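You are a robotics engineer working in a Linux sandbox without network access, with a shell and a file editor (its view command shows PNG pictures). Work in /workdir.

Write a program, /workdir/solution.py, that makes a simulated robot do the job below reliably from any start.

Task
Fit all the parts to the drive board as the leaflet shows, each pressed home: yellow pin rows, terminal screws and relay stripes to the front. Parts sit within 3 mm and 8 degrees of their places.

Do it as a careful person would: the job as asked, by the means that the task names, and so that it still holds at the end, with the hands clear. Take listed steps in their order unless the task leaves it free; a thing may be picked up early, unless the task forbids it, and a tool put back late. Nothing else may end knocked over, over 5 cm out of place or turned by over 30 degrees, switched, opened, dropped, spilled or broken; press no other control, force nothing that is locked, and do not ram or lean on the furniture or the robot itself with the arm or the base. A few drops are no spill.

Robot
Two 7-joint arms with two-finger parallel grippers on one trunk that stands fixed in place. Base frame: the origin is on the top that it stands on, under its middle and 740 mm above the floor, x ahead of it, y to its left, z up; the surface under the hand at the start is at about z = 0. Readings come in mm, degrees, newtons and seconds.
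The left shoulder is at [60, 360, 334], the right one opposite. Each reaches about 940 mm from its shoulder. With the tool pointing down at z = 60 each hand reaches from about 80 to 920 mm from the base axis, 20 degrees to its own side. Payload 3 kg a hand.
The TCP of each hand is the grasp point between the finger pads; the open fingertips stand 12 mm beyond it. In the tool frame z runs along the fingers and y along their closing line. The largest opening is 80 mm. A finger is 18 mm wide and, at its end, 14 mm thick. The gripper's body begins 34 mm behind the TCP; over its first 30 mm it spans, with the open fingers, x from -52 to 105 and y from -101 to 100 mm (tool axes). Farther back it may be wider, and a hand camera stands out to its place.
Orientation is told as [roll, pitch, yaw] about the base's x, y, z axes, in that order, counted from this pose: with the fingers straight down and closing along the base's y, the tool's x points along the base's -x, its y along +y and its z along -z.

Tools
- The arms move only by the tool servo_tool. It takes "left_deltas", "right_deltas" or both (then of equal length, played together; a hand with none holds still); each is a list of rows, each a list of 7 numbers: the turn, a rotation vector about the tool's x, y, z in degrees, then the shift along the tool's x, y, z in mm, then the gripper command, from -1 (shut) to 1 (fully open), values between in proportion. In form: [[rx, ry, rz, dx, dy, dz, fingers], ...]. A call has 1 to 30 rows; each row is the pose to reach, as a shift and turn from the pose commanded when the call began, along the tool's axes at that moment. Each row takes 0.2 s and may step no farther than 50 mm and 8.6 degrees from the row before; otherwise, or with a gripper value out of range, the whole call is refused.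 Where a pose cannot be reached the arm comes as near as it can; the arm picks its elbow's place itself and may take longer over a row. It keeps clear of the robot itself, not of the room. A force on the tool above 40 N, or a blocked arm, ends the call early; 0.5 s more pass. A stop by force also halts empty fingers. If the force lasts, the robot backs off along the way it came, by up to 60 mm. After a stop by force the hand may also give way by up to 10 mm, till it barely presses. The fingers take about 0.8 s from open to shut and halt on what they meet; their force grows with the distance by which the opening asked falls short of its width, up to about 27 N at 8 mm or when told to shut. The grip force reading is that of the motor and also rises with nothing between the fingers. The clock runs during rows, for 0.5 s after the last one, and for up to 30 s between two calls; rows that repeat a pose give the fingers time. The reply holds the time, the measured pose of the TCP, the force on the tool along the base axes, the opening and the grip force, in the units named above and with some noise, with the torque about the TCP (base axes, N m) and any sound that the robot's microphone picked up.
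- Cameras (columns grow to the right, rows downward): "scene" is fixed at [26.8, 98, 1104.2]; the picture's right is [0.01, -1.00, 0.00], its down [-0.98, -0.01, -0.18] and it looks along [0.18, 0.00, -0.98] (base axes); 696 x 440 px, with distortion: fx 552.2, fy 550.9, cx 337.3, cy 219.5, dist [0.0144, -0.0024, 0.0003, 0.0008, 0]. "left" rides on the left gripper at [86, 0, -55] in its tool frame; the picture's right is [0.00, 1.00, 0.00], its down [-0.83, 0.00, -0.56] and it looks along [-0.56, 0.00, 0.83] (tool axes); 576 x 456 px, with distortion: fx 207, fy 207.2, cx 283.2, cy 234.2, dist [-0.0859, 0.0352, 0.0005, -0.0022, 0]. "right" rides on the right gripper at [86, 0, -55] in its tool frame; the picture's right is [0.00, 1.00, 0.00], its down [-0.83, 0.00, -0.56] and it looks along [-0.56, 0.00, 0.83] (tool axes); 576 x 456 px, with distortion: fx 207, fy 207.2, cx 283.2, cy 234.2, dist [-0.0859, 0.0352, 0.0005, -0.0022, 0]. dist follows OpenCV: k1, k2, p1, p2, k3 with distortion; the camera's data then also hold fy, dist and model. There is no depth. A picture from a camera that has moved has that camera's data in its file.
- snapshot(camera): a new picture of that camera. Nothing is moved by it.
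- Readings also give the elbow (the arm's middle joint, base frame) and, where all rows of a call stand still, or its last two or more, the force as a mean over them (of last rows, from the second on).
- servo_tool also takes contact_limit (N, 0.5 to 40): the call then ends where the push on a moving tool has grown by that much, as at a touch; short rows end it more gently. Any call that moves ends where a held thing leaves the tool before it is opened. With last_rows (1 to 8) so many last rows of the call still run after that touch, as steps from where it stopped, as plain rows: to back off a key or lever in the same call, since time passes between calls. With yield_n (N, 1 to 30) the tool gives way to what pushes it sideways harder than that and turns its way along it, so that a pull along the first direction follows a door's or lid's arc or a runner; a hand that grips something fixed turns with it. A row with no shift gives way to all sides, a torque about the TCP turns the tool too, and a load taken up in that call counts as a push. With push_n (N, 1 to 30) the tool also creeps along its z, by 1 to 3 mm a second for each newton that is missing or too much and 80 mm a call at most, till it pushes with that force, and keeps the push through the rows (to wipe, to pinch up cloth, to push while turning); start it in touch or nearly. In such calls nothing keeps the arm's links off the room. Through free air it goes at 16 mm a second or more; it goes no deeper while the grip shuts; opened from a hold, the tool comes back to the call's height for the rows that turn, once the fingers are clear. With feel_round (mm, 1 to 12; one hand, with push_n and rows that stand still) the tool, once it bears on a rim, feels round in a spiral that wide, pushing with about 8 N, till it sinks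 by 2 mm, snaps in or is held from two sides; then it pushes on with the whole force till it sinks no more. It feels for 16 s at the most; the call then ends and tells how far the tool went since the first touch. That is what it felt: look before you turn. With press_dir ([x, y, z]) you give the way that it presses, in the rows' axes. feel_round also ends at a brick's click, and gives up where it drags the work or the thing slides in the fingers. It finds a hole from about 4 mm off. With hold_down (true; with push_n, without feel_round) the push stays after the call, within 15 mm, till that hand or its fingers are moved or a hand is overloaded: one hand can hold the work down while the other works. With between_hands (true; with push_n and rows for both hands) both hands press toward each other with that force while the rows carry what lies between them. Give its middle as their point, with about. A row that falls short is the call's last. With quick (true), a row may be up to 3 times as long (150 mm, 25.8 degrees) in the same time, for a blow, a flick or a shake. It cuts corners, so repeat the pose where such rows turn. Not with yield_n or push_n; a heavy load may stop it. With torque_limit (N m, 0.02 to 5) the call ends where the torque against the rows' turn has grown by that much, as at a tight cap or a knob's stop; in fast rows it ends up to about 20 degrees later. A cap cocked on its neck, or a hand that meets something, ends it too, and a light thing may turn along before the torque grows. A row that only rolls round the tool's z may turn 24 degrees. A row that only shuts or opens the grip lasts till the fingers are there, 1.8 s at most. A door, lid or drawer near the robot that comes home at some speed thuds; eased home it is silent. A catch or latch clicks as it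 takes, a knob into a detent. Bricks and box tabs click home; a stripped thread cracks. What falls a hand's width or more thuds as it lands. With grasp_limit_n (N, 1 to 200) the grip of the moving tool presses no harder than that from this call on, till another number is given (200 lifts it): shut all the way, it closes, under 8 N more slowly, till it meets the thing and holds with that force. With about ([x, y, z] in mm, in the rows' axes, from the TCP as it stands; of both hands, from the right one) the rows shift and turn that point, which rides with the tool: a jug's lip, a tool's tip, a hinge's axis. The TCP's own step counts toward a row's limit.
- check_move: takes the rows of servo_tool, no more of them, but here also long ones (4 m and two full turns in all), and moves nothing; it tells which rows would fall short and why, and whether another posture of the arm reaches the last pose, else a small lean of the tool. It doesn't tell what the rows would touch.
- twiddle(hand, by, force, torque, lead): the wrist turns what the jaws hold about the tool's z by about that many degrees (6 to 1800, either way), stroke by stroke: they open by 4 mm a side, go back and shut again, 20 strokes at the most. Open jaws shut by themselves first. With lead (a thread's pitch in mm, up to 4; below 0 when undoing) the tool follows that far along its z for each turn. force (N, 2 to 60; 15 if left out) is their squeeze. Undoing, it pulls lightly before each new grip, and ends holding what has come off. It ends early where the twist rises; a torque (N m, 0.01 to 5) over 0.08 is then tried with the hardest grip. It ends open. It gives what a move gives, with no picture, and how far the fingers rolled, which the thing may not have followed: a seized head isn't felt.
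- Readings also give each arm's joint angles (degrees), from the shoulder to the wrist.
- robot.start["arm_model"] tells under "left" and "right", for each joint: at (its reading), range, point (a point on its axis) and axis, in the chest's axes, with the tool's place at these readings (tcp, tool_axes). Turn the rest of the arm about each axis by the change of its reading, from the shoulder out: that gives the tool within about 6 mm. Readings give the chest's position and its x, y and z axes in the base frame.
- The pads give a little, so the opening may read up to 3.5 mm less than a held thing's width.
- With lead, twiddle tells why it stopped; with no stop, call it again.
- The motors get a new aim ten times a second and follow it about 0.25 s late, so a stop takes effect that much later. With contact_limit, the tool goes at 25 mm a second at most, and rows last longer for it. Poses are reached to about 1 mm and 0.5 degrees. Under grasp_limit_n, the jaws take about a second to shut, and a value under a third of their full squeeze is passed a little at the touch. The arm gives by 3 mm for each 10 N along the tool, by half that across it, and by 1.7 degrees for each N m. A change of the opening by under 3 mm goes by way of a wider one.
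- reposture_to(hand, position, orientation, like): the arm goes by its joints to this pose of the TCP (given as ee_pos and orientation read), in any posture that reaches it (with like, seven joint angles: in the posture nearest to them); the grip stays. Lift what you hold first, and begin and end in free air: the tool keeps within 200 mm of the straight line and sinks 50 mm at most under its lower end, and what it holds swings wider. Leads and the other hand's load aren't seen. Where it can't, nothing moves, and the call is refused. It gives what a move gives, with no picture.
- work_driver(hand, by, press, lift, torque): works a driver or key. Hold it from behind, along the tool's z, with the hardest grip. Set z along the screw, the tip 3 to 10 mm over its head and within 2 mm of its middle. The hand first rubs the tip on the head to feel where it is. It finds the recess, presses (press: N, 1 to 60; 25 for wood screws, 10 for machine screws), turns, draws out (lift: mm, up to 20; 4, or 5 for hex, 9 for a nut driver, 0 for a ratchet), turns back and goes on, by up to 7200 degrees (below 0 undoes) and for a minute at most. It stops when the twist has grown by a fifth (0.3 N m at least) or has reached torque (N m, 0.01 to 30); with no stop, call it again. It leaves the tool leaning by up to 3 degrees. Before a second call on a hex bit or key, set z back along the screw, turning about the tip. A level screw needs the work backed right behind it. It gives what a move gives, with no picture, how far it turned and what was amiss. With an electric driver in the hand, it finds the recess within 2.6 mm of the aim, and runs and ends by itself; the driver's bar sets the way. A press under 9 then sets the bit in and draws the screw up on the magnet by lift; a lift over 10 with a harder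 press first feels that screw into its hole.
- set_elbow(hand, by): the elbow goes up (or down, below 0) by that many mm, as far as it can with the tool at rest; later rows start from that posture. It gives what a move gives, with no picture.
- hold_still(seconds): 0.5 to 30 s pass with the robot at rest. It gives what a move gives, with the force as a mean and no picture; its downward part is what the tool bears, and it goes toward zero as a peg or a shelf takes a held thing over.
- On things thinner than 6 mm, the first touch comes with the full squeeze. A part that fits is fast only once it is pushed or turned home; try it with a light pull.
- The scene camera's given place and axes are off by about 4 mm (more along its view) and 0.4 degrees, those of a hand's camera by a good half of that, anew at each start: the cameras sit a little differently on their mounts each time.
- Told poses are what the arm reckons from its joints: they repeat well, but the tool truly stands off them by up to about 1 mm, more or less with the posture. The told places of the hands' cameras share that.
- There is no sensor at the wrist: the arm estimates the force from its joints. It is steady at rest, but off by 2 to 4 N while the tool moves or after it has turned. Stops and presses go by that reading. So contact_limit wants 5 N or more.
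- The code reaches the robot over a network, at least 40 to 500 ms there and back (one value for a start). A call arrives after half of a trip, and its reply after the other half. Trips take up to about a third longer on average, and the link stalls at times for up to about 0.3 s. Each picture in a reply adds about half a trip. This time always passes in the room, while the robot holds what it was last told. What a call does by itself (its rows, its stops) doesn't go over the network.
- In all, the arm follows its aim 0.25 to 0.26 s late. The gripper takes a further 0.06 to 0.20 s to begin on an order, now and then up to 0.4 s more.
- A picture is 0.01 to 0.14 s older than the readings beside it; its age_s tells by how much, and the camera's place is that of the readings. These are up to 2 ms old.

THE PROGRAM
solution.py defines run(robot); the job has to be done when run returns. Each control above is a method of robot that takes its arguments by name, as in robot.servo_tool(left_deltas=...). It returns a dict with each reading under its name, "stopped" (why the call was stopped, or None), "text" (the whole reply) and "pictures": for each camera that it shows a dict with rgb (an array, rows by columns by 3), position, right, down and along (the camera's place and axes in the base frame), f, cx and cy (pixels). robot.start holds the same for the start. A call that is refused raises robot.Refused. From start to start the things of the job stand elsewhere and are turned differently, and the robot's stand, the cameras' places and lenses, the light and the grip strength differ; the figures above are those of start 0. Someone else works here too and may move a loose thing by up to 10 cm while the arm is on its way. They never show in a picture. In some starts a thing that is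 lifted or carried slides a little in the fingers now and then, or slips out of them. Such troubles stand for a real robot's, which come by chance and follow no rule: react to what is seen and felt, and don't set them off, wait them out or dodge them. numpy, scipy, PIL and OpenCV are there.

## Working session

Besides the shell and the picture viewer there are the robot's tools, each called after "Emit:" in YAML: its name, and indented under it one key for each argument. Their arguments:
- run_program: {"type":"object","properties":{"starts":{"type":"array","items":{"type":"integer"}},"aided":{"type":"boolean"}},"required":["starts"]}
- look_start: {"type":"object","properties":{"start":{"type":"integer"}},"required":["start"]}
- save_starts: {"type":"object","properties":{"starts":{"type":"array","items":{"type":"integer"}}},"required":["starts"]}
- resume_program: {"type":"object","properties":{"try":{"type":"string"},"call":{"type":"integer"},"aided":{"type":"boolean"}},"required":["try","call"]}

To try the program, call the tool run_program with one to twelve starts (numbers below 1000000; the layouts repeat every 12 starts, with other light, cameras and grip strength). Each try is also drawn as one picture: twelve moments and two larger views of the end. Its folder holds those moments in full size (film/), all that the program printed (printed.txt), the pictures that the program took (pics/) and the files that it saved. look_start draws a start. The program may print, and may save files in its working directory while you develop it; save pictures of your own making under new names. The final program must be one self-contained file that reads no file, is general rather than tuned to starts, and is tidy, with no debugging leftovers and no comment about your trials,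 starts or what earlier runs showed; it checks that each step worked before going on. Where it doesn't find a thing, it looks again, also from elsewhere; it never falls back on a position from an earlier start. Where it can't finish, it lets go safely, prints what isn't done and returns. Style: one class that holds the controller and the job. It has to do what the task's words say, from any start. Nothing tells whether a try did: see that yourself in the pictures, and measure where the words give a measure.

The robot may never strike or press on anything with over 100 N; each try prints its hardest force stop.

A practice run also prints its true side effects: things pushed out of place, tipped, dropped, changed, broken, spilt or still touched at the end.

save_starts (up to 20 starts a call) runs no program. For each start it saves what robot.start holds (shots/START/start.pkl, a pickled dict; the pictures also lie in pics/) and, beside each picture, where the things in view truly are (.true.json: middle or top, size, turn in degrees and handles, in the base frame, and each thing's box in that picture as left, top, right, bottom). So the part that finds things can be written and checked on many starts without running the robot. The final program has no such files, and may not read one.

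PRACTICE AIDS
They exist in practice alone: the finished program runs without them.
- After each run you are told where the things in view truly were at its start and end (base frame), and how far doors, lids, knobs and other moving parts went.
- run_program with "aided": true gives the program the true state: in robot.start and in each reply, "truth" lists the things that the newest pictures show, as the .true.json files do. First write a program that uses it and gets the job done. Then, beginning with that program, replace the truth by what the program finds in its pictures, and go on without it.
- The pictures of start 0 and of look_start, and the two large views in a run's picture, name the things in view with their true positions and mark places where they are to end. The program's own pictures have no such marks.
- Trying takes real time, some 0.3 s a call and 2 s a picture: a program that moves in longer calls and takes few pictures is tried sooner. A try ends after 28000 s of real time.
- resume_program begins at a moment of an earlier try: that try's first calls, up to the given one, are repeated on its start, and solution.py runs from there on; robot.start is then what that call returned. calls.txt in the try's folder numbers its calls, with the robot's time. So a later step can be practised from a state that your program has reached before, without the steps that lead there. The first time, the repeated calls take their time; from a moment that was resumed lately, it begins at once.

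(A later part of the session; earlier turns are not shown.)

View /workdir/v/sc0.png

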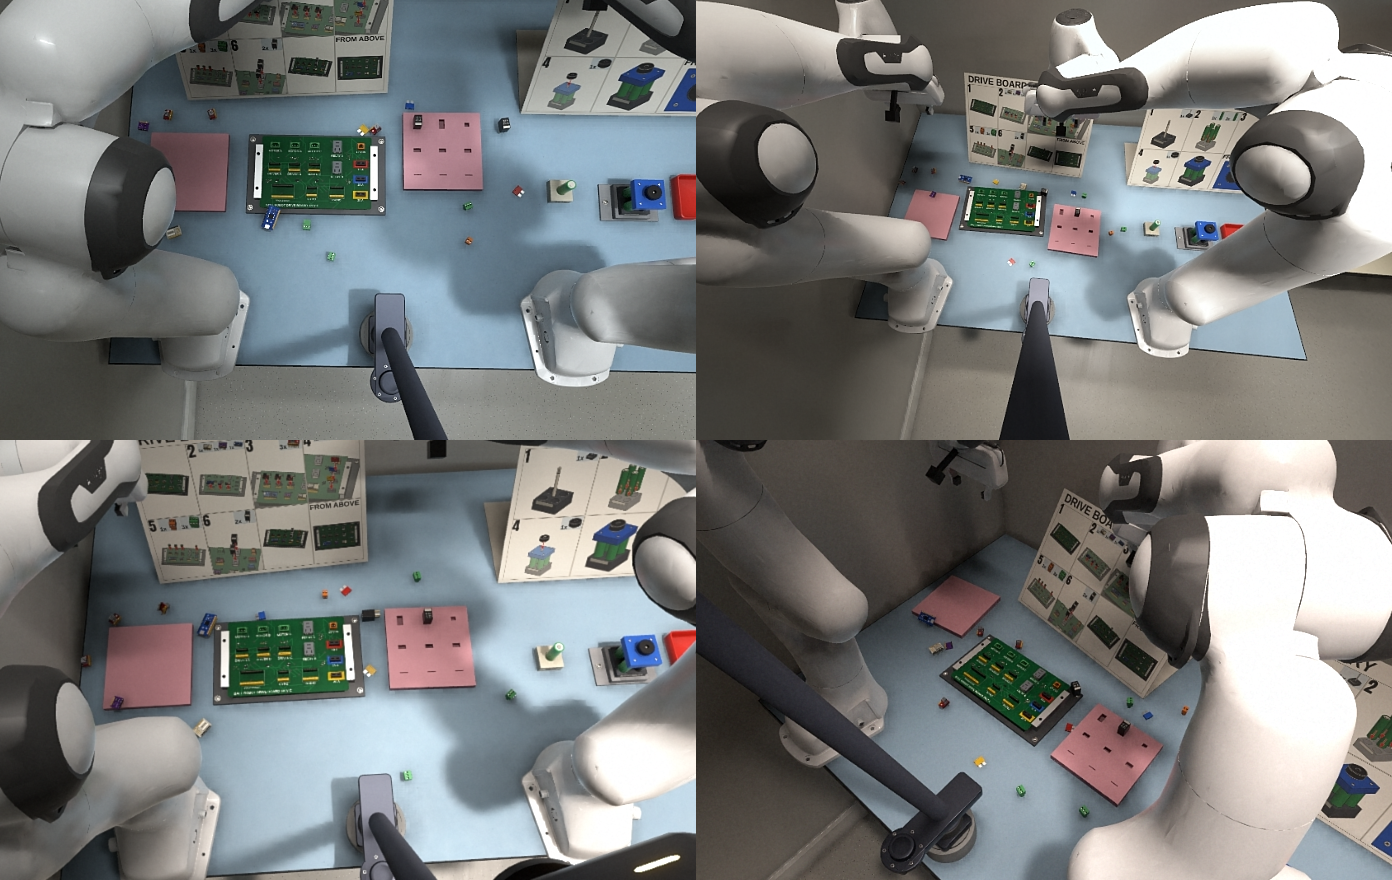

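View /workdir/v/sc1.png

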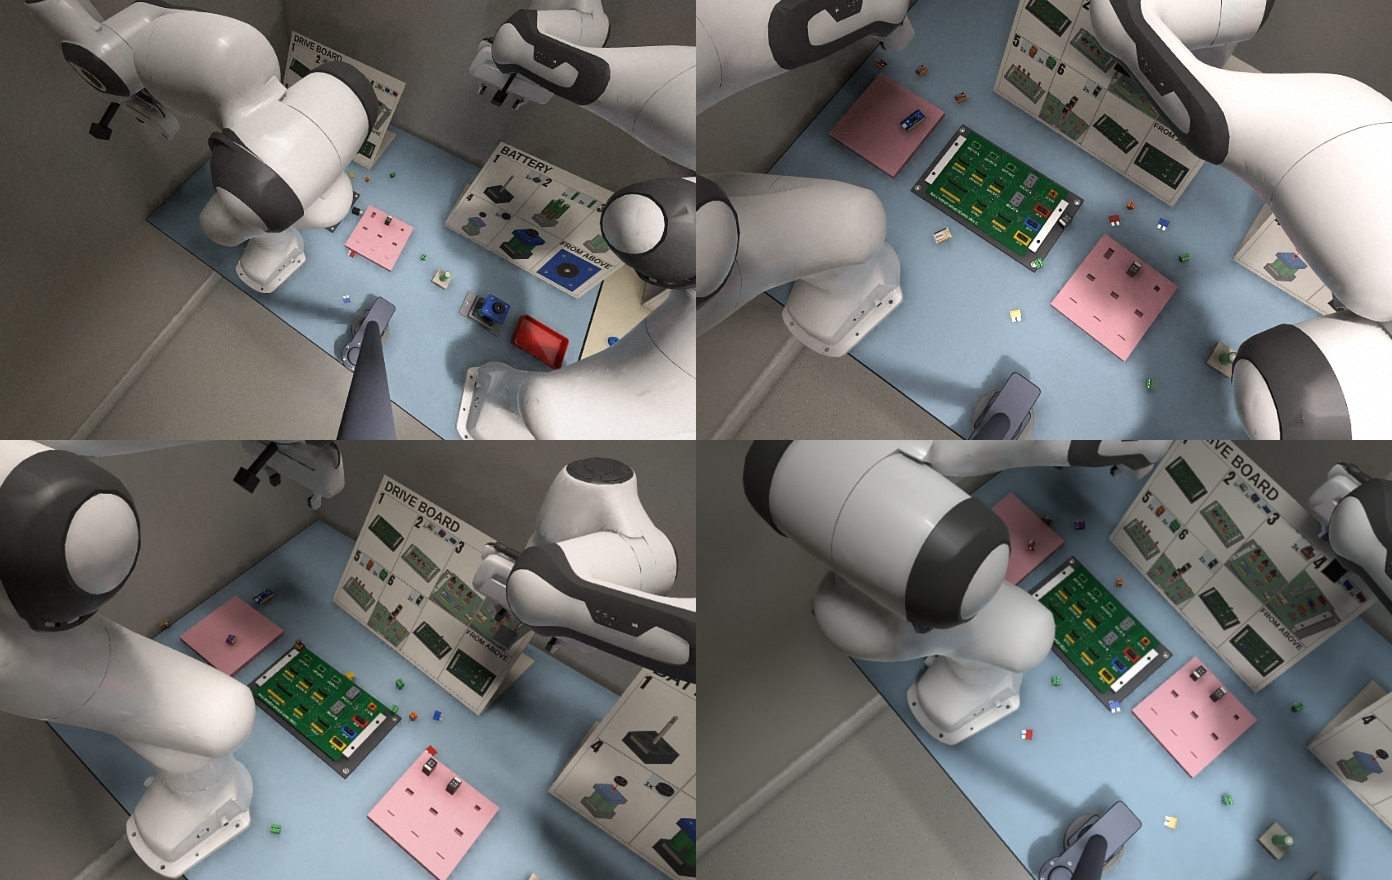

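View /workdir/v/sc2.png

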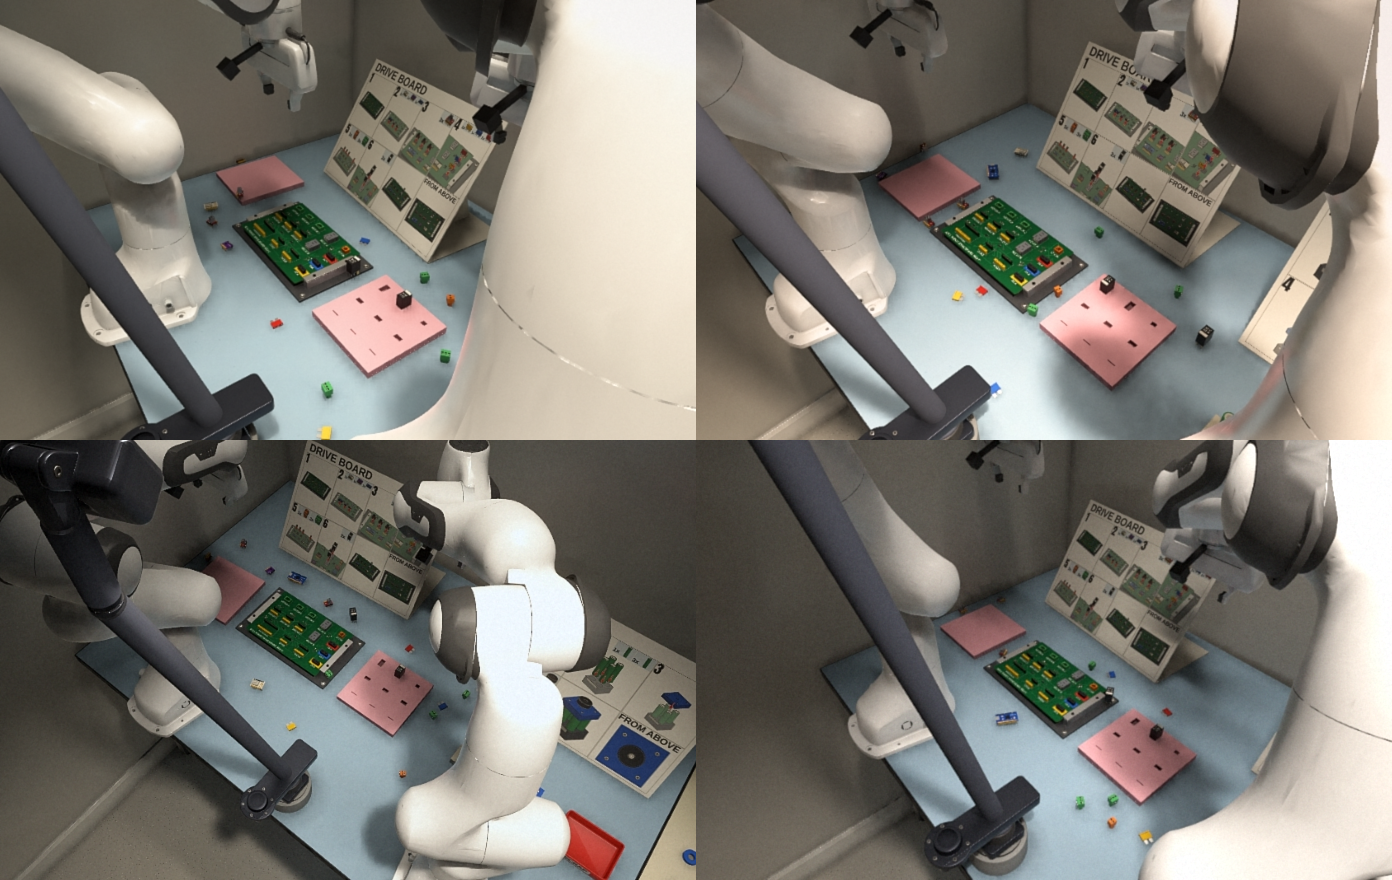

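Emit:
save_starts:
  starts: [12,16,18,20,32]

```text
shots/12: start.pkl, pics/000_scene.true.json, pics/000_right.true.json, pics/000_left.true.json
shots/16: start.pkl, pics/000_scene.true.json, pics/000_right.true.json, pics/000_left.true.json
shots/18: start.pkl, pics/000_scene.true.json, pics/000_right.true.json, pics/000_left.true.json
shots/20: start.pkl, pics/000_scene.true.json, pics/000_right.true.json, pics/000_left.true.json
shots/32: start.pkl, pics/000_scene.true.json, pics/000_right.true.json, pics/000_left.true.json
```

```bash
cd /workdir; python3 - <<'E'
import pickle, numpy as np
for s in range(12):
    d=pickle.load(open(f'shots/{s}/start.pkl','rb'))
    p=d['pictures']
    print(s,d['left_ee_pos'],d['left_orientation'],d['right_ee_pos'],d['right_orientation'],d['chest position'],d['chest axes'][0],d['arm_model']['left']['point'][0],d['arm_model']['right']['point'][0])
    print('    scene',p['scene']['position'],p['scene']['f'],p['scene']['rgb'].shape,p['scene']['model'],' left',p['left']['f'],p['left']['rgb'].shape,p['left']['model'],p['left']['dist'],(p['left']['position']-d['left_ee_pos']).round(1),p['left']['along'])
E
MUJOCO_GL=osmesa python3 -c "
import mujoco; print(mujoco.__version__)
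m=mujoco.MjModel.from_xml_string('<mujoco><worldbody><geom size=\"1\"/></worldbody></mujoco>')
r=mujoco.Renderer(m,100,100); print('ok')" 2>&1 | tail -2
```

```text
0 [570.5, 270.8, 277.8] [0.0, 0.1, 0.1] [552.6, -250.1, 350.0] [0.1, 0.0, 0.1] [0.0, 0.0, 334.1] [1.0, 0.0004, 0.0] [60.0, 360.0, 0.0] [60.0, -360.0, 0.0]
    scene [  26.8   98.  1104.2] 552.2 (440, 696, 3) radial  left 207.0 (456, 576, 3) radial [-0.0859  0.0352  0.0005 -0.0022  0.    ] [-84.7  -0.5  54.4] [ 0.5604  0.0014 -0.8282]
1 [479.3, 392.7, 284.4] [0.0, 0.0, 0.1] [484.4, -22.2, 266.8] [0.0, -0.1, 0.2] [-0.1, -0.2, 334.0] [1.0, 0.0004, 0.0] [60.0, 360.0, 0.0] [60.0, -360.0, 0.0]
    scene [-100.3    4.9  888.7] 287.0 (440, 696, 3) radial  left 207.0 (456, 576, 3) radial [-0.0859  0.0352  0.0005 -0.0022  0.    ] [-84.4  -0.5  53.9] [ 5.621e-01  3.000e-04 -8.271e-01]
2 [464.0, 412.8, 307.7] [0.0, 0.0, 0.0] [593.2, -111.6, 294.3] [-0.1, 0.0, 0.0] [0.2, -0.1, 334.0] [1.0, 0.0, 0.0] [60.0, 360.0, 0.0] [60.0, -360.0, 0.0]
    scene [ -86.1   69.3 1076.1] 600.5 (440, 696, 3) radial  left 207.0 (456, 576, 3) radial [-0.0859  0.0352  0.0005 -0.0022  0.    ] [-85.    0.7  53.9] [ 0.5623 -0.0011 -0.827 ]
3 [520.5, 425.0, 293.1] [0.0, 0.0, 0.1] [571.4, -25.1, 276.1] [0.0, 0.0, 0.0] [-0.2, -0.0, 334.1] [1.0, 0.0004, 0.0] [60.0, 360.0, 0.0] [60.0, -360.0, 0.0]
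    scene [-147.5 -319.7  877.8] 491.4 (440, 696, 3) radial  left 207.0 (456, 576, 3) radial [-0.0859  0.0352  0.0005 -0.0022  0.    ] [-85.1   0.1  54. ] [ 0.5627  0.0022 -0.8266]
4 [66.2, 667.6, 344.4] [0.0, 0.0, 0.0] [638.8, 28.0, 318.1] [0.0, 0.1, 0.1] [0.0, -0.0, 334.0] [1.0, 0.0004, 0.0] [60.0, 360.0, 0.0] [60.0, -360.0, 0.0]
    scene [-109.5   33.7  889.5] 298.0 (440, 696, 3) radial  left 207.0 (456, 576, 3) radial [-0.0859  0.0352  0.0005 -0.0022  0.    ] [-85.2  -0.9  54.1] [ 5.620e-01 -8.000e-04 -8.271e-01]
5 [364.7, 505.1, 259.8] [0.0, 0.0, 0.0] [552.8, 105.7, 317.4] [0.0, 0.0, 0.0] [-0.0, -0.1, 334.0] [1.0, 0.0, 0.0] [60.0, 360.0, 0.0] [60.0, -360.0, 0.0]
    scene [  64.9  -20.4 1021.7] 570.3 (440, 696, 3) radial  left 207.0 (456, 576, 3) radial [-0.0859  0.0352  0.0005 -0.0022  0.    ] [-85.9  -0.8  53.9] [ 0.5619 -0.0024 -0.8272]
6 [453.8, 507.6, 355.7] [0.1, 0.1, 0.1] [530.0, 82.9, 260.5] [0.1, 0.0, 0.1] [0.0, -0.0, 334.0] [1.0, 0.0004, 0.0] [60.0, 360.0, 0.0] [60.0, -360.0, 0.0]
    scene [-41.5 -44.3 889.7] 512.7 (440, 696, 3) radial  left 207.0 (456, 576, 3) radial [-0.0859  0.0352  0.0005 -0.0022  0.    ] [-86.2   0.2  54.5] [ 0.5617  0.0031 -0.8273]
7 [409.4, 459.2, 256.7] [0.0, 0.0, 0.0] [556.6, 63.1, 281.2] [0.0, -0.1, -0.1] [-0.0, 0.0, 334.0] [1.0, 0.0, 0.0] [60.0, 360.0, 0.0] [60.0, -360.0, 0.0]
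    scene [ -75.7   74.4 1051.2] 577.2 (440, 696, 3) radial  left 207.0 (456, 576, 3) radial [-0.0859  0.0352  0.0005 -0.0022  0.    ] [-85.6   1.   54.3] [ 5.622e-01  2.000e-04 -8.270e-01]
8 [331.2, 394.4, 306.2] [0.0, 0.0, 0.0] [518.3, 7.8, 309.1] [0.0, 0.0, 0.0] [0.1, 0.1, 334.1] [1.0, 0.0004, 0.0] [60.0, 360.0, 0.0] [60.0, -360.0, 0.0]
    scene [ -80.3 -395.5  652.6] 516.0 (440, 696, 3) radial  left 207.0 (456, 576, 3) radial [-0.0859  0.0352  0.0005 -0.0022  0.    ] [-84.5  -0.2  54.1] [ 0.5618  0.002  -0.8273]
9 [343.7, 525.8, 292.4] [0.0, 0.0, 0.0] [484.9, 5.8, 338.6] [0.0, 0.0, 0.0] [-0.1, 0.1, 334.0] [1.0, 0.0, 0.0] [60.0, 360.0, 0.0] [60.0, -360.0, 0.0]
    scene [-134.2 -327.5  734.2] 525.1 (440, 696, 3) radial  left 207.0 (456, 576, 3) radial [-0.0859  0.0352  0.0005 -0.0022  0.    ] [-86.9  -0.1  54.1] [ 5.616e-01 -3.000e-04 -8.274e-01]
10 [337.6, 486.0, 320.7] [0.0, 0.0, 0.1] [551.8, 11.0, 264.3] [0.0, 0.0, 0.0] [-0.0, 0.2, 334.0] [1.0, 0.0004, 0.0] [60.0, 360.0, 0.0] [60.0, -360.0, 0.0]
    scene [-287.6 -359.1 1236.2] 600.5 (440, 696, 3) radial  left 207.0 (456, 576, 3) radial [-0.0859  0.0352  0.0005 -0.0022  0.    ] [-85.5   0.6  54.5] [ 5.621e-01  8.000e-04 -8.271e-01]
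11 [446.7, 528.0, 355.6] [0.1, 0.1, -0.1] [546.0, 53.4, 261.6] [0.0, 0.0, 0.0] [0.1, -0.1, 334.0] [1.0, 0.0004, 0.0] [60.0, 360.0, 0.0] [60.0, -360.0, 0.0]
    scene [-195.3 -337.5  737.5] 465.4 (440, 696, 3) radial  left 207.0 (456, 576, 3) radial [-0.0859  0.0352  0.0005 -0.0022  0.    ] [-85.5   0.7  54.3] [ 0.5596  0.0011 -0.8288]
                                        ^^^^^^^^^^^^^^^^
AttributeError: 'NoneType' object has no attribute 'glGetError'
```

```bash
cd /workdir; cat > tr.py <<'E'
import json,sys
def truth(s):
    out=[]
    for c in ('scene','left','right'):
        for t in json.load(open(f'/workdir/shots/{s}/pics/000_{c}.true.json'))['things']:
            if not any(o['name']==t['name'] and o['centre']==t['centre'] for o in out): out.append(t)
    return out
if __name__=='__main__':
    for s in sys.argv[1:]:
        print(s,'; '.join(f"{t['name'].split()[0][:3]}{t['name'].split()[-1][:3]} {[int(x) for x in t['centre']]} {int(t['yaw'])} {t['tilt']}" for t in truth(s)))
E
python3 tr.py 0 12 4 16 6 18 8 20 32
```

```text
0 blumod [225, 228, 20] -19 5; purmod [417, 501, 5] 83 0; whimod [194, 424, 6] -70 0; redmod [445, 360, 11] 20 0; greplu [214, 157, 6] 84 90; redmod [442, 452, 11] -8 0; greplu [256, -167, 10] -68 0; redmod [418, 19, 11] 131 0; greplu [149, 106, 10] 160 0; oraplu [185, -167, 10] 58 0; blarel [428, -65, 23] -90 0; blarel [426, -244, 18] -82 0; redfus [290, -275, 2] 140 87; blufus [475, -54, 2] -94 87; yelfus [417, 45, 2] 43 87; lealea [584, 209, 133] -87 0
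12 blumod [225, 228, 20] -19 5; purmod [417, 501, 5] 83 0; whimod [194, 424, 6] -70 0; redmod [445, 360, 11] 20 0; greplu [214, 157, 6] 84 90; redmod [442, 452, 11] -9 0; greplu [256, -167, 10] -68 0; redmod [418, 19, 11] 131 0; greplu [149, 106, 10] 160 0; oraplu [185, -167, 10] 58 0; blarel [428, -66, 23] -90 0; blarel [426, -244, 18] -82 0; redfus [290, -275, 2] 140 87; blufus [475, -54, 2] -94 87; yelfus [417, 45, 2] 43 87; lealea [584, 209, 133] -87 0
4 blumod [189, 699, 21] 167 0; purmod [127, 614, 5] -168 0; whimod [385, 678, 6] -174 0; redmod [378, 545, 11] 135 0; greplu [271, -31, 10] 5 0; redmod [150, 448, 11] -93 0; greplu [403, 409, 10] 36 0; redmod [125, 544, 11] 39 0; greplu [479, 195, 10] 144 0; oraplu [415, 259, 10] 45 0; blarel [291, 221, 12] -169 90; blarel [311, 119, 23] 93 0; redfus [160, 161, 2] 9 87; blufus [36, 98, 2] -45 87; yelfus [406, 314, 2] -134 87; lealea [504, -245, 133] -90 0
16 blumod [189, 699, 21] 167 0; purmod [127, 614, 5] -168 0; whimod [385, 678, 6] -174 0; redmod [378, 545, 11] 135 0; greplu [271, -31, 10] 5 0; redmod [150, 448, 11] -93 0; greplu [403, 409, 10] 36 0; redmod [125, 544, 11] 39 0; greplu [479, 195, 10] 144 0; oraplu [415, 259, 10] 45 0; blarel [291, 221, 12] -169 90; blarel [311, 119, 23] 93 0; redfus [160, 161, 2] 9 87; blufus [36, 98, 2] -45 87; yelfus [406, 314, 2] -134 87; modpad [270, 652, 7] -90 0
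6 blumod [443, 633, 7] -4 0; purmod [305, 584, 19] 21 0; greplu [401, 217, 16] -173 0; redmod [241, 737, 4] -180 71; greplu [460, 248, 10] -111 0; redmod [395, 469, 17] -99 0; greplu [87, 225, 10] 123 0; oraplu [417, 182, 10] 74 0; blarel [346, 94, 23] -91 0; blarel [346, 42, 23] 89 0; redfus [383, 115, 2] 81 87; blufus [456, 148, 2] -160 87; yelfus [411, 337, 6] 171 90; lealea [620, 291, 133] -95 0; slopad [290, 43, 8] -91 0; modpad [320, 602, 7] -90 0
18 blumod [444, 633, 7] -4 0; purmod [305, 584, 19] 21 0; greplu [401, 217, 16] -173 0; redmod [242, 737, 4] -180 71; greplu [460, 247, 10] -111 0; redmod [395, 468, 17] -99 0; greplu [87, 225, 10] 123 0; oraplu [418, 182, 10] 74 0; blarel [346, 94, 23] -91 0; blarel [346, 42, 23] 89 0; redfus [383, 115, 2] 81 87; blufus [456, 148, 2] -160 87; yelfus [411, 336, 6] 171 90; lealea [620, 291, 133] -95 0; modpad [320, 602, 7] -90 0; slopad [290, 43, 8] -91 0
8 blumod [146, 647, 7] 129 0; purmod [197, 419, 5] -83 0; whimod [228, 575, 6] -16 0; redmod [382, 742, -2] -180 170; greplu [358, -43, 10] 130 0; redmod [205, 515, 11] 106 0; greplu [457, 113, 10] 156 0; redmod [297, 564, 25] -117 0; greplu [171, 10, 10] 81 0; oraplu [454, 43, 10] 52 0; blarel [358, 202, 24] 97 0; blarel [376, 78, 23] 90 0; redfus [178, 179, 2] -4 87; blufus [438, 275, 2] 120 87; yelfus [133, -41, 2] 50 87; lealea [608, 351, 133] -94 0
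20 blumod [146, 647, 7] 129 0; purmod [197, 419, 5] -83 0; whimod [228, 575, 6] -16 0; redmod [382, 742, -2] -180 170; greplu [358, -43, 10] 130 0; redmod [205, 515, 11] 106 0; greplu [457, 113, 10] 156 0; redmod [297, 564, 25] -117 0; greplu [171, 10, 10] 81 0; oraplu [454, 43, 10] 52 0; blarel [358, 202, 24] 97 0; blarel [376, 78, 23] 90 0; redfus [178, 179, 2] -4 87; blufus [438, 275, 2] 120 87; yelfus [133, -41, 2] 50 87; modpad [375, 621, 7] -92 0
32 blumod [147, 647, 7] 129 0; purmod [197, 419, 5] -83 0; whimod [229, 575, 6] -16 0; redmod [382, 741, -2] 180 170; greplu [358, -43, 10] 130 0; redmod [205, 515, 11] 106 0; greplu [457, 113, 10] 156 0; redmod [297, 564, 25] -117 0; greplu [171, 9, 10] 81 0; oraplu [454, 43, 10] 52 0; blarel [358, 201, 24] 96 0; blarel [376, 78, 23] 90 0; redfus [178, 179, 2] -4 87; blufus [438, 275, 2] 120 87; yelfus [133, -41, 2] 50 87; lealea [609, 351, 133] -94 0
```

Emit:
look_start:
  start: 8

```text
time: 0.0
left_ee_pos: [331.2, 394.4, 306.2]
left_orientation: [0.0, 0.0, 0.0]
left_force: [0.0, 0.0, 0.0]
left_ft_torque: [0.0, 0.0, 0.0]
left_grip_width: 80.1
left_grasp_force: 0.1
left_joint angles: [2.1, -52.7, -9.1, 165.9, -7.8, 66.7, -0.3]
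left_elbow: [-141.9, 380.0, 590.2]
right_ee_pos: [518.3, 7.8, 309.1]
right_orientation: [0.0, 0.0, 0.0]
right_force: [0.0, 0.0, 0.0]
right_ft_torque: [0.0, 0.0, 0.0]
right_grip_width: 80.1
right_grasp_force: 0.0
right_joint angles: [34.2, 8.0, 4.7, 111.9, -0.7, 60.2, 39.2]
right_elbow: [160.1, -284.0, 636.0]
chest position: [0.1, 0.1, 334.1]
chest axes: [[1.0, 0.0004, 0.0], [-0.0004, 1.0, 0.0], [0.0, 0.0, 1.0]]
pictures: runs/003_start8/pics/000_scene.png, runs/003_start8/pics/000_right.png, runs/003_start8/pics/000_left.png
```

```bash
cd /workdir
cat > core.py <<'E'
import numpy as np, pickle, time
from scipy.spatial.transform import Rotation as Rot
DOWN=np.diag([-1.,1.,-1.])
def rz(a): return Rot.from_euler('z',a,degrees=True).as_matrix()
def ry(a): return Rot.from_euler('y',a,degrees=True).as_matrix()
def rx(a): return Rot.from_euler('x',a,degrees=True).as_matrix()
class C:
    def __init__(s,robot):
        s.r=robot; s.last=robot.start; s.g={'left':1.,'right':1.}; s.n=0
        s.cmd={h:s.pose(h) for h in s.g}
    def pose(s,h):
        return np.array(s.last[h+'_ee_pos']), Rot.from_euler('xyz',s.last[h+'_orientation'],degrees=True).as_matrix()@DOWN
    def go(s,h,p,R,g=None,step=40,**kw):
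        p=np.array(p,float)
        if g is not None: s.g[h]=g
        p0,R0=s.cmd[h]
        rv=Rot.from_matrix(R0.T@R).as_rotvec(degrees=True); d=R0.T@(p-p0)
        n=int(max(1,np.ceil(np.linalg.norm(rv)/8),np.ceil(np.linalg.norm(d)/step)))
        rows=[[*(rv*k/n),*(d*k/n),s.g[h]] for k in range(1,n+1)]
        t=time.time()
        s.last=s.r.servo_tool(**{h+'_deltas':[[float(x) for x in r] for r in rows]},**kw)
        s.cmd[h]=(p,R)
        if s.last['stopped']: s.cmd[h]=s.pose(h)
        print('go',h,p.round(1),'->',s.last[h+'_ee_pos'],s.last[h+'_orientation'],s.last[h+'_joint angles'],s.last['stopped'],'t',s.last['time'],list(s.last.get('pictures',{})),round(time.time()-t,2))
        return s.last
    def snap(s,c,name):
        t=time.time()
        r=s.r.snapshot(camera=c)
        pickle.dump(r,open(name+'.pkl','wb'))
        print('snap',name,round(time.time()-t,2),r.get('time'))
        return r
E
cat core.py > solution.py; cat >> solution.py <<'E'
CAM=np.array([86,0,-55.])
def run(robot):
    c=C(robot)
    def cam(h,pos,yaw,pitch,name):
        R=rz(yaw)@ry(pitch)@DOWN
        c.go(h,np.array(pos)-R@CAM,R)
        return c.snap(h,name)
    r=c.go('left',[400,250,330],DOWN); print(r['text']); print(r.keys())
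    r=cam('left',[330,200,300],0,-20,'leaf0'); print(r['text'],r.keys())
    cam('left',[400,300,280],0,-20,'leaf1')
    cam('left',[400,120,280],0,-20,'leaf2')
    cam('left',[380,300,200],0,-15,'leaf3')
    cam('left',[390,100,200],0,-15,'leaf4')
    cam('left',[280,140,260],0,20,'board0')
    cam('left',[280,140,150],0,20,'board1')
    cam('left',[270,190,115],0,15,'board2')
    cam('left',[270,90,115],0,15,'board3')
    cam('left',[320,90,115],0,15,'board4')
    cam('left',[320,190,115],0,15,'board5')
    print(robot.check_move(left_deltas=[[0,0,0,0,0,-100,1],[0,0,0,200,200,-100,1],[0,0,0,250,250,0,1]])['text'])
    print([a for a in dir(robot) if not a.startswith('_')])
E
```

```text
(no output)
```

Emit:
run_program:
  starts: [0]
  aided: true

```text
start 0: the program ran to its end; ended at 21 s after 24 calls; force stops 4, the hardest at 42 N; side effects: none; picture: runs/004_start0/film.png
truly, at the start (base frame, mm): blue processor module middle [225.0, 228.0, 20.0], turned -19.0 degrees; purple gyro module middle [417.0, 501.0, 5.0], turned 83.0 degrees; white radio module middle [194.0, 424.0, 6.0], turned -70.0 degrees; red driver module middle [445.0, 360.0, 11.0], turned 20.0 degrees; green terminal plug middle [214.0, 157.0, 6.0], turned 84.0 degrees; red driver module middle [442.0, 452.0, 11.0], turned -8.0 degrees; green terminal plug middle [256.0, -167.0, 10.0], turned -68.0 degrees; red driver module middle [418.0, 19.0, 11.0], turned 131.0 degrees; green terminal plug middle [149.0, 106.0, 10.0], turned 160.0 degrees; orange terminal plug middle [185.0, -167.0, 10.0], turned 58.0 degrees; black relay middle [428.0, -65.0, 23.0], turned -90.0 degrees; black relay middle [426.0, -244.0, 18.0], turned -82.0 degrees; red blade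 fuse middle [290.0, -275.0, 2.0], turned 140.0 degrees; blue blade fuse middle [475.0, -54.0, 2.0], turned -94.0 degrees; yellow blade fuse middle [417.0, 45.0, 2.0], turned 43.0 degrees; leaflet middle [584.0, 209.0, 133.0], turned -87.0 degrees
truly, at the end (base frame, mm): blue processor module middle [225.0, 228.0, 20.0], turned -19.0 degrees; white radio module middle [194.0, 424.0, 6.0], turned -70.0 degrees; red driver module middle [445.0, 360.0, 11.0], turned 20.0 degrees; green terminal plug middle [214.0, 157.0, 6.0], turned 84.0 degrees; green terminal plug middle [256.0, -167.0, 10.0], turned -68.0 degrees; red driver module middle [418.0, 19.0, 11.0], turned 131.0 degrees; green terminal plug middle [149.0, 106.0, 10.0], turned 160.0 degrees; orange terminal plug middle [185.0, -167.0, 10.0], turned 58.0 degrees; black relay middle [428.0, -65.0, 23.0], turned -90.0 degrees; black relay middle [426.0, -244.0, 18.0], turned -82.0 degrees; red blade fuse middle [290.0, -275.0, 2.0], turned 140.0 degrees; blue blade fuse middle [475.0, -54.0, 2.0], turned -94.0 degrees; yellow blade fuse middle [417.0, 45.0, 2.0], turned 43.0 degrees; leaflet middle [584.0, 209.0, 133.0], turned -87.0 degrees; module pad middle [320.0, 402.0, 7.0], turned -90.0 degrees; slotted pad middle [372.0, -118.0, 8.0], turned -90.0 degrees
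1] [8.5, -30.2, 18.5, 162.3, 1.0, 28.6, 25.2] None t 3.0 [] 0.55
snap leaf0 0.64 None
taken dict_keys(['stopped', 'text', 'taken', 'truth', 'pictures'])
go left [499.6 300.  257.7] -> [500.0, 299.9, 257.2] [0.0, -19.9, -0.3] [1.9, -18.5, 6.6, 157.7, -2.0, 21.0, 9.9] None t 4.8 [] 0.67
snap leaf1 0.62 None
go left [499.6 120.  257.7] -> [499.4, 119.3, 257.8] [0.2, -20.0, -0.2] [1.6, -9.2, 28.3, 145.8, -13.4, 25.6, 41.3] None t 6.8 [] 0.75
snap leaf2 0.8 None
go left [477.3 300.  169.1] -> [476.9, 300.4, 169.0] [0.0, -15.1, -0.1] [-1.7, -7.1, 9.8, 161.5, -4.7, 10.6, 12.6] None t 9.2 [] 0.71
snap leaf3 0.61 None
go left [487.3 100.  169.1] -> [487.1, 100.0, 169.3] [0.2, -15.1, -0.1] [4.0, 5.0, 26.1, 144.3, -29.2, 20.5, 56.3] None t 11.3 [] 0.72
snap leaf4 0.62 None
go left [342.  140.  178.9] -> [341.6, 140.0, 178.7] [-0.1, 19.7, -0.4] [6.2, -9.4, 27.9, 151.3, 18.4, 55.3, 19.8] None t 13.2 [] 0.68
snap board0 0.8 None
go left [342.  140.   68.9] -> [341.2, 140.0, 69.3] [0.0, 20.1, -0.3] [6.3, 11.2, 27.0, 152.1, 10.1, 35.3, 24.2] None t 14.7 [] 0.66
snap board1 0.6 None
go left [338.8 190.   39.6] -> [339.5, 188.0, 41.6] [0.0, 15.4, 0.3] [4.9, 12.6, 22.9, 158.6, 5.9, 23.6, 22.4] stopped in row 2 (left hand): the force on the tool passed its limit at 40 N (the readings are from after the stop); the commanded pose is now the measured one t 16.3 [] 0.54
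snap board2 0.6 None
go left [338.8  90.   39.6] -> [339.9, 157.2, 42.3] [0.5, 15.6, 0.6] [8.2, 14.2, 23.5, 155.7, 5.4, 24.8, 27.1] stopped in row 3 (left hand): the force on the tool passed its limit at 41 N (the readings are from after the stop); the commanded pose is now the measured one t 17.9 [] 0.57
snap board3 0.58 None
go left [388.8  90.   39.6] -> [341.0, 157.6, 42.1] [0.6, 16.8, -0.4] [7.9, 14.6, 23.4, 154.8, 5.1, 26.6, 26.1] stopped in row 2 (left hand): the force on the tool passed its limit at 42 N (the readings are from after the stop); the commanded pose is now the measured one t 19.2 [] 0.46
snap board4 0.73 None
go left [388.8 190.   39.6] -> [362.3, 173.1, 41.3] [0.6, 16.2, 0.4] [6.6, 15.4, 21.2, 153.2, 3.5, 27.2, 24.8] stopped in row 2 (left hand): the force on the tool passed its limit at 40 N (the readings are from after the stop); the commanded pose is now the measured one t 20.7 [] 0.6
snap board5 0.6 None
left hand would fall short: row 2, 3 (row 2: the arm would meet the robot's body; short by 72.0 mm and 0.0 degrees; no clear posture reaches the last pose from here)
['Refused', 'start']
```

```bash
cd /workdir; ls runs/004_start0 runs/004_start0/pics | head -60 | tr '\n' ' '; head -30 runs/004_start0/printed.txt; cat > show.py <<'E'
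import pickle,sys,cv2,numpy as np
def load(f):
    r=pickle.load(open(f,'rb'))
    return list(r['pictures'].values())[0] if 'pictures' in r else r
def up(im,k=2,flip=True):
    if flip: im=im[::-1,::-1]
    return cv2.resize(np.ascontiguousarray(im),None,fx=k,fy=k,interpolation=cv2.INTER_CUBIC)
def save(n,im): cv2.imwrite('/workdir/v/'+n+'.png',np.ascontiguousarray(im[:,:,::-1]) if im.ndim==3 else im)
def grid(ims,n):
    h=max(i.shape[0] for i in ims); w=max(i.shape[1] for i in ims)
    G=np.zeros((h*((len(ims)+n-1)//n),w*n,3),np.uint8)
    for k,i in enumerate(ims): G[k//n*h:k//n*h+i.shape[0],k%n*w:k%n*w+i.shape[1]]=i
    return G
E
python3 -c "
from show import *
d='runs/004_start0/'
save('a',grid([up(load(d+n+'.pkl')['rgb'],1) for n in ['leaf0','leaf1','leaf2','leaf3','leaf4','board0']],3))
save('b',up(load(d+'board1.pkl')['rgb'],2.2))
"
```

```text
runs/004_start0: board0.pkl board1.pkl board2.pkl board3.pkl board4.pkl board5.pkl calls.txt film film.png leaf0.pkl leaf1.pkl leaf2.pkl leaf3.pkl leaf4.pkl pics printed.txt solution.py  runs/004_start0/pics: 000_left.json 000_left.png 000_right.json 000_right.png 000_scene.json 000_scene.png 003_left.json 003_left.png 005_left.json 005_left.png 008_left.json 008_left.png 010_left.json 010_left.png 012_left.json 012_left.png 015_left.json 015_left.png 017_left.json 017_left.png 019_left.json 019_left.png 021_left.json 021_left.png 024_left.json 024_left.png 026_left.json 026_left.png go left [400. 250. 330.] -> [400.3, 250.4, 329.9] [0.0, -0.2, 0.1] [9.9, -34.5, 7.5, 151.8, 4.7, 62.4, 14.0] None t 1.6 [] 0.69
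time: 1.6
left_ee_pos: [400.3, 250.4, 329.9]
left_orientation: [0.0, -0.2, 0.1]
left_force: [-1.2, 0.3, 0.3]
left_ft_torque: [0.01, -0.13, -0.03]
left_grip_width: 79.9
left_grasp_force: 0.2
left_joint angles: [9.9, -34.5, 7.5, 151.8, 4.7, 62.4, 14.0]
left_elbow: [-52.0, 369.1, 641.0]
right_ee_pos: [552.6, -250.1, 350.0]
right_orientation: [0.1, 0.0, 0.1]
right_force: [-1.4, -1.8, -0.8]
right_ft_torque: [0.19, -0.12, 0.04]
right_grip_width: 79.9
right_grasp_force: 0.0
right_joint angles: [6.7, -8.1, 5.6, 125.2, 1.0, 62.9, 11.8]
right_elbow: [94.9, -348.1, 658.0]
left joints allow a turn about the tool's z of: [280.0, -140.0]
chest position: [0.0, 0.0, 334.1]
chest axes: [[1.0, 0.0, 0.0], [0.0, 1.0, 0.0], [0.0, 0.0, 1.0]]
dict_keys(['stopped', 'text', 'time', 'left_ee_pos', 'left_orientation', 'left_force', 'left_ft_torque', 'left_grip_width', 'left_grasp_force', 'left_joint angles', 'left_elbow', 'right_ee_pos', 'right_orientation', 'right_force', 'right_ft_torque', 'right_grip_width', 'right_grasp_force', 'right_joint angles', 'right_elbow', "left joints allow a turn about the tool's z of", 'chest position', 'chest axes', 'truth', 'pictures'])
go left [429.6 200.  277.7] -> [429.9, 200.3, 277.6] [0.1, -19.9, -0.1] [8.5, -30.2, 18.5, 162.3, 1.0, 28.6, 25.2] None t 3.0 [] 0.55
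snap leaf0 0.64 None
taken dict_keys(['stopped', 'text', 'taken', 'truth', 'pictures'])
go left [499.6 300.  257.7] -> [500.0, 299.9, 257.2] [0.0, -19.9, -0.3] [1.9, -18.5, 6.6, 157.7, -2.0, 21.0, 9.9] None t 4.8 [] 0.67
snap leaf1 0.62 None
go left [499.6 120.  257.7] -> [499.4, 119.3, 257.8] [0.2, -20.0, -0.2] [1.6, -9.2, 28.3, 145.8, -13.4, 25.6, 41.3] None t 6.8 [] 0.75
snap leaf2 0.8 None
go left [477.3 300.  169.1] -> [476.9, 300.4, 169.0] [0.0, -15.1, -0.1] [-1.7, -7.1, 9.8, 161.5, -4.7, 10.6, 12.6] None t 9.2 [] 0.71
```

View /workdir/v/a.png

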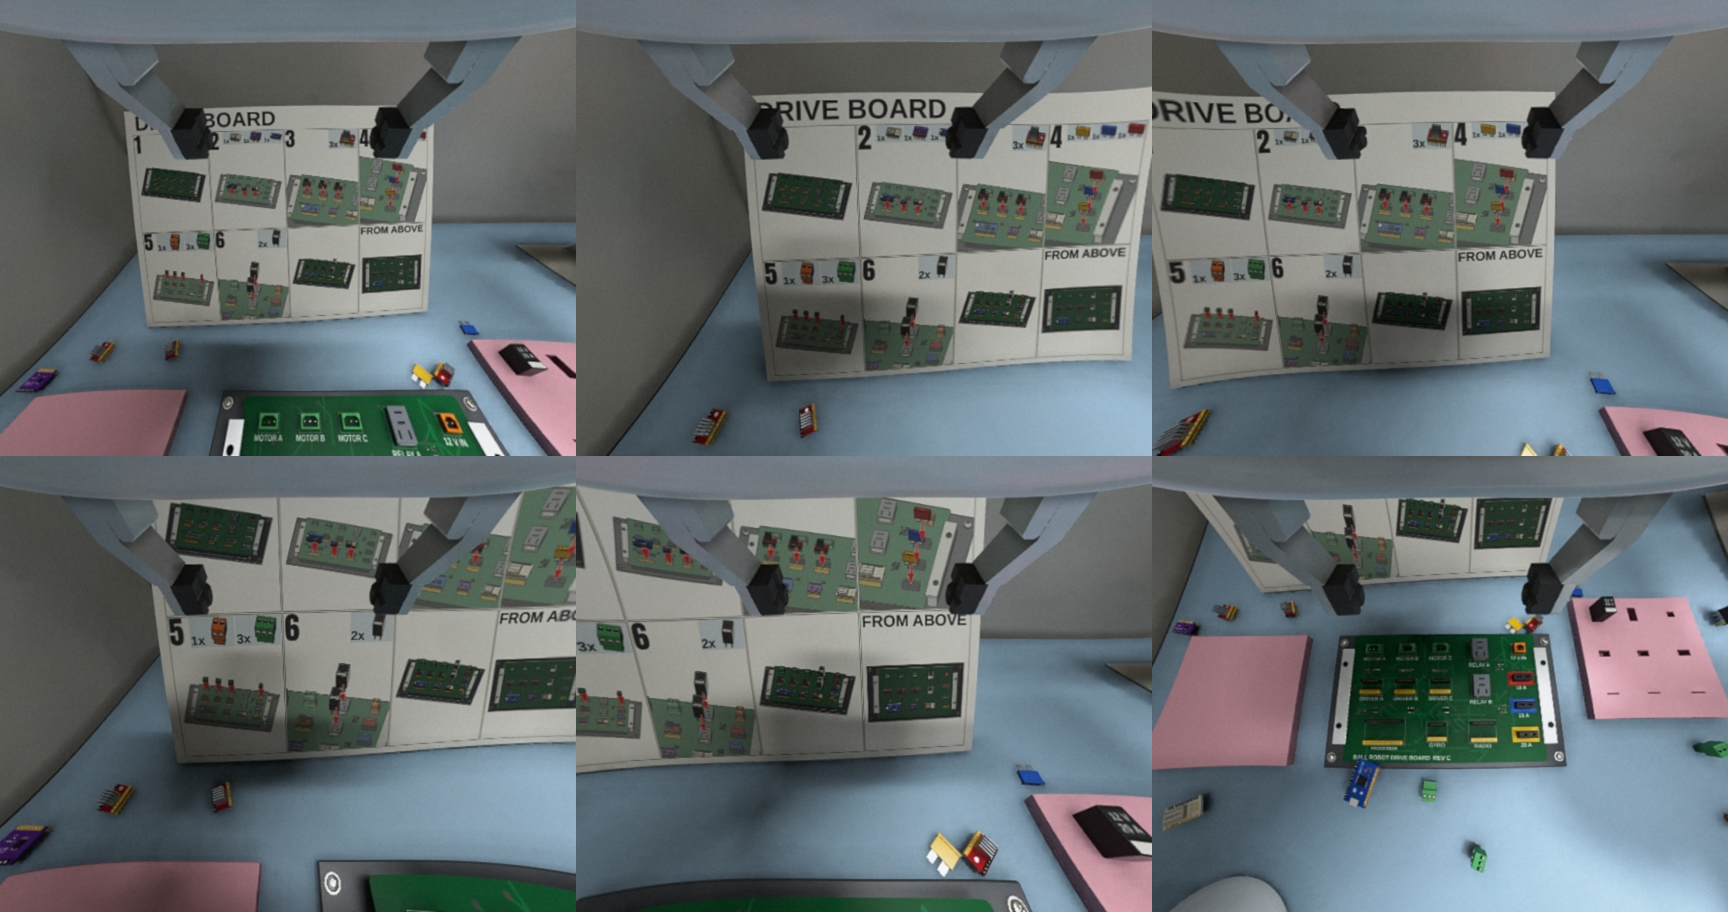

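View /workdir/v/b.png

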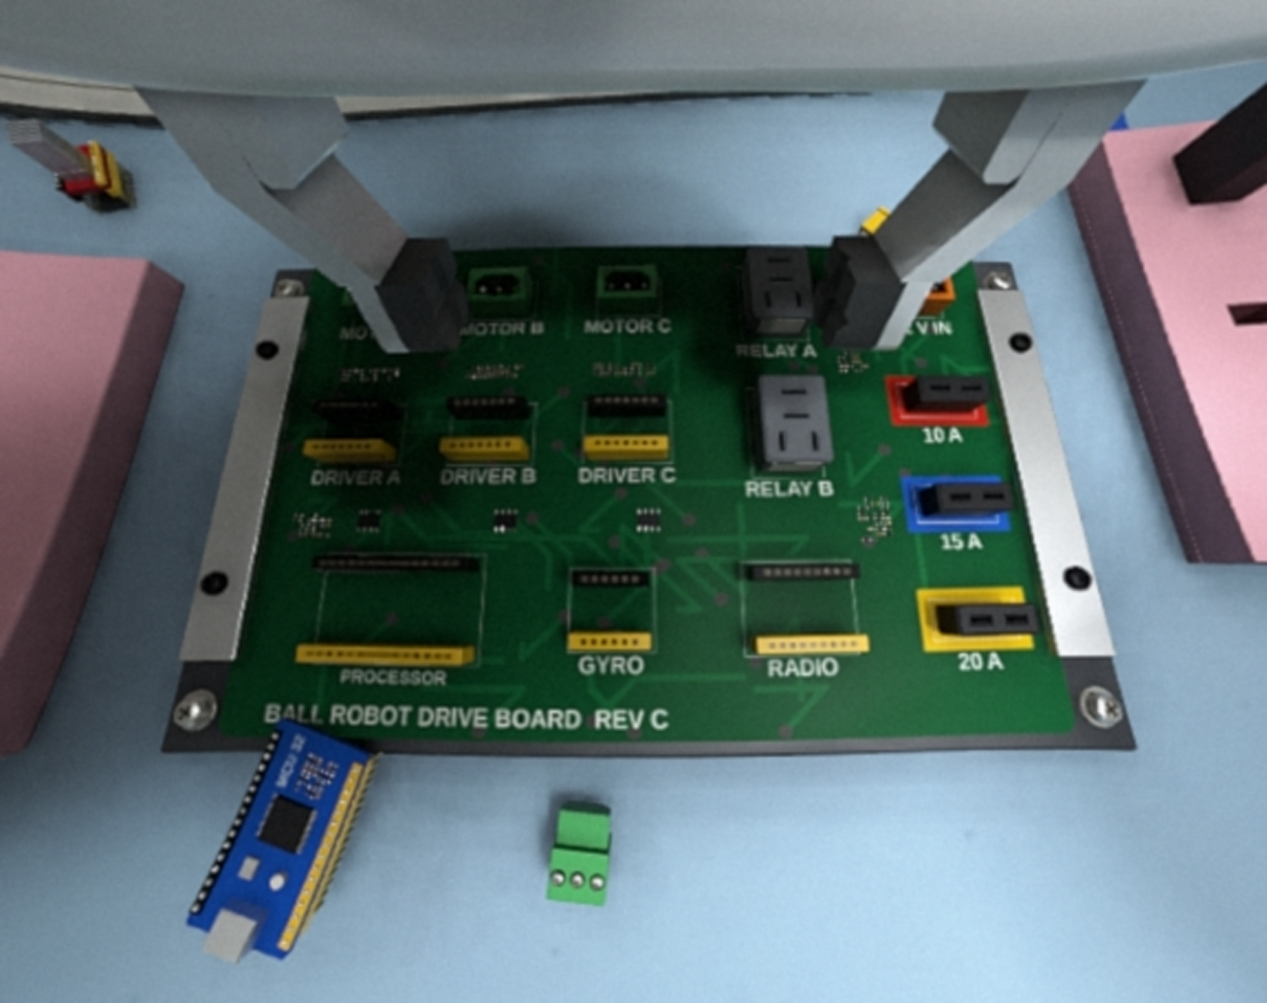

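```bash
cd /workdir
cat core.py > solution.py; cat >> solution.py <<'E'
CAM=np.array([86,0,-55.])
import io,contextlib
def run(robot):
    c=C(robot); out=[]
    def probe(h,xy,R,z0,name):
        c.go(h,[*xy,z0+40],R)
        c.go(h,[*xy,z0],R)
        r=c.go(h,[*xy,0],R,contact_limit=6,step=5)
        p,Rm=c.pose(h)
        out.append((name,p[2],(-Rm[2]).round(3).tolist(),r[h+'_force'],r[h+'_ft_torque'],(r['stopped'] or '')[:60]))
        c.go(h,[*xy,z0+40],R)
    with contextlib.redirect_stdout(io.StringIO()):
        c.go('right',[430,-80,300],DOWN)
        c.go('left',[330,250,330],DOWN)
        R=rz(-90)@ry(-50)@DOWN
        c.go('left',np.array([400,230,350])-R@CAM,R); c.snap('left','hand0')
        c.go('right',[400,-40,300],rz(90)@DOWN); c.snap('left','hand1')
        c.go('right',[400,-40,300],rz(-90)@DOWN,g=-1) if 0 else None
        c.go('right',[400,-60,300],rz(175)@DOWN,g=-1); c.snap('left','hand2')
        c.go('right',[400,-60,300],rz(90)@DOWN,g=-1); c.snap('left','hand3')
        c.go('right',[430,-80,300],DOWN)
        c.go('right',[400,-40,300],rz(-90)@DOWN); c.snap('left','hand4')
        c.go('right',[430,-80,300],DOWN)
        c.go('left',[330,250,330],DOWN)
        c.go('right',[560,-165,200],DOWN)
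        for t in (0,-20,-25,-30,-40,-55):
            probe('right',(610,-165),ry(t)@DOWN,35+max(0,-t-20)*2,t)
        c.go('right',[520,-165,200],DOWN)
        for t in (30,45,55,62,70,80):
            probe('right',(480,-165),ry(t)@DOWN,40+max(0,t-45),t)
        c.go('right',[480,-165,250],DOWN)
        for x in (300,420):
            R=rz(90)@ry(-75)@DOWN
            c.go('left',[x+80,400,300],rz(45)@ry(-35)@DOWN)
            c.go('left',[x,500,200],R)
            r=c.go('left',[x,600,200],R,contact_limit=6,step=5)
            out.append(('wall',r['left_ee_pos'],r['left_orientation'],r['left_force'],r['stopped']))
            c.snap('left','wall%d'%x)
            c.go('left',[x,480,200],R)
            c.snap('left','wallb%d'%x)
    for o in out: print(o)
E
```

```text
(no output)
```

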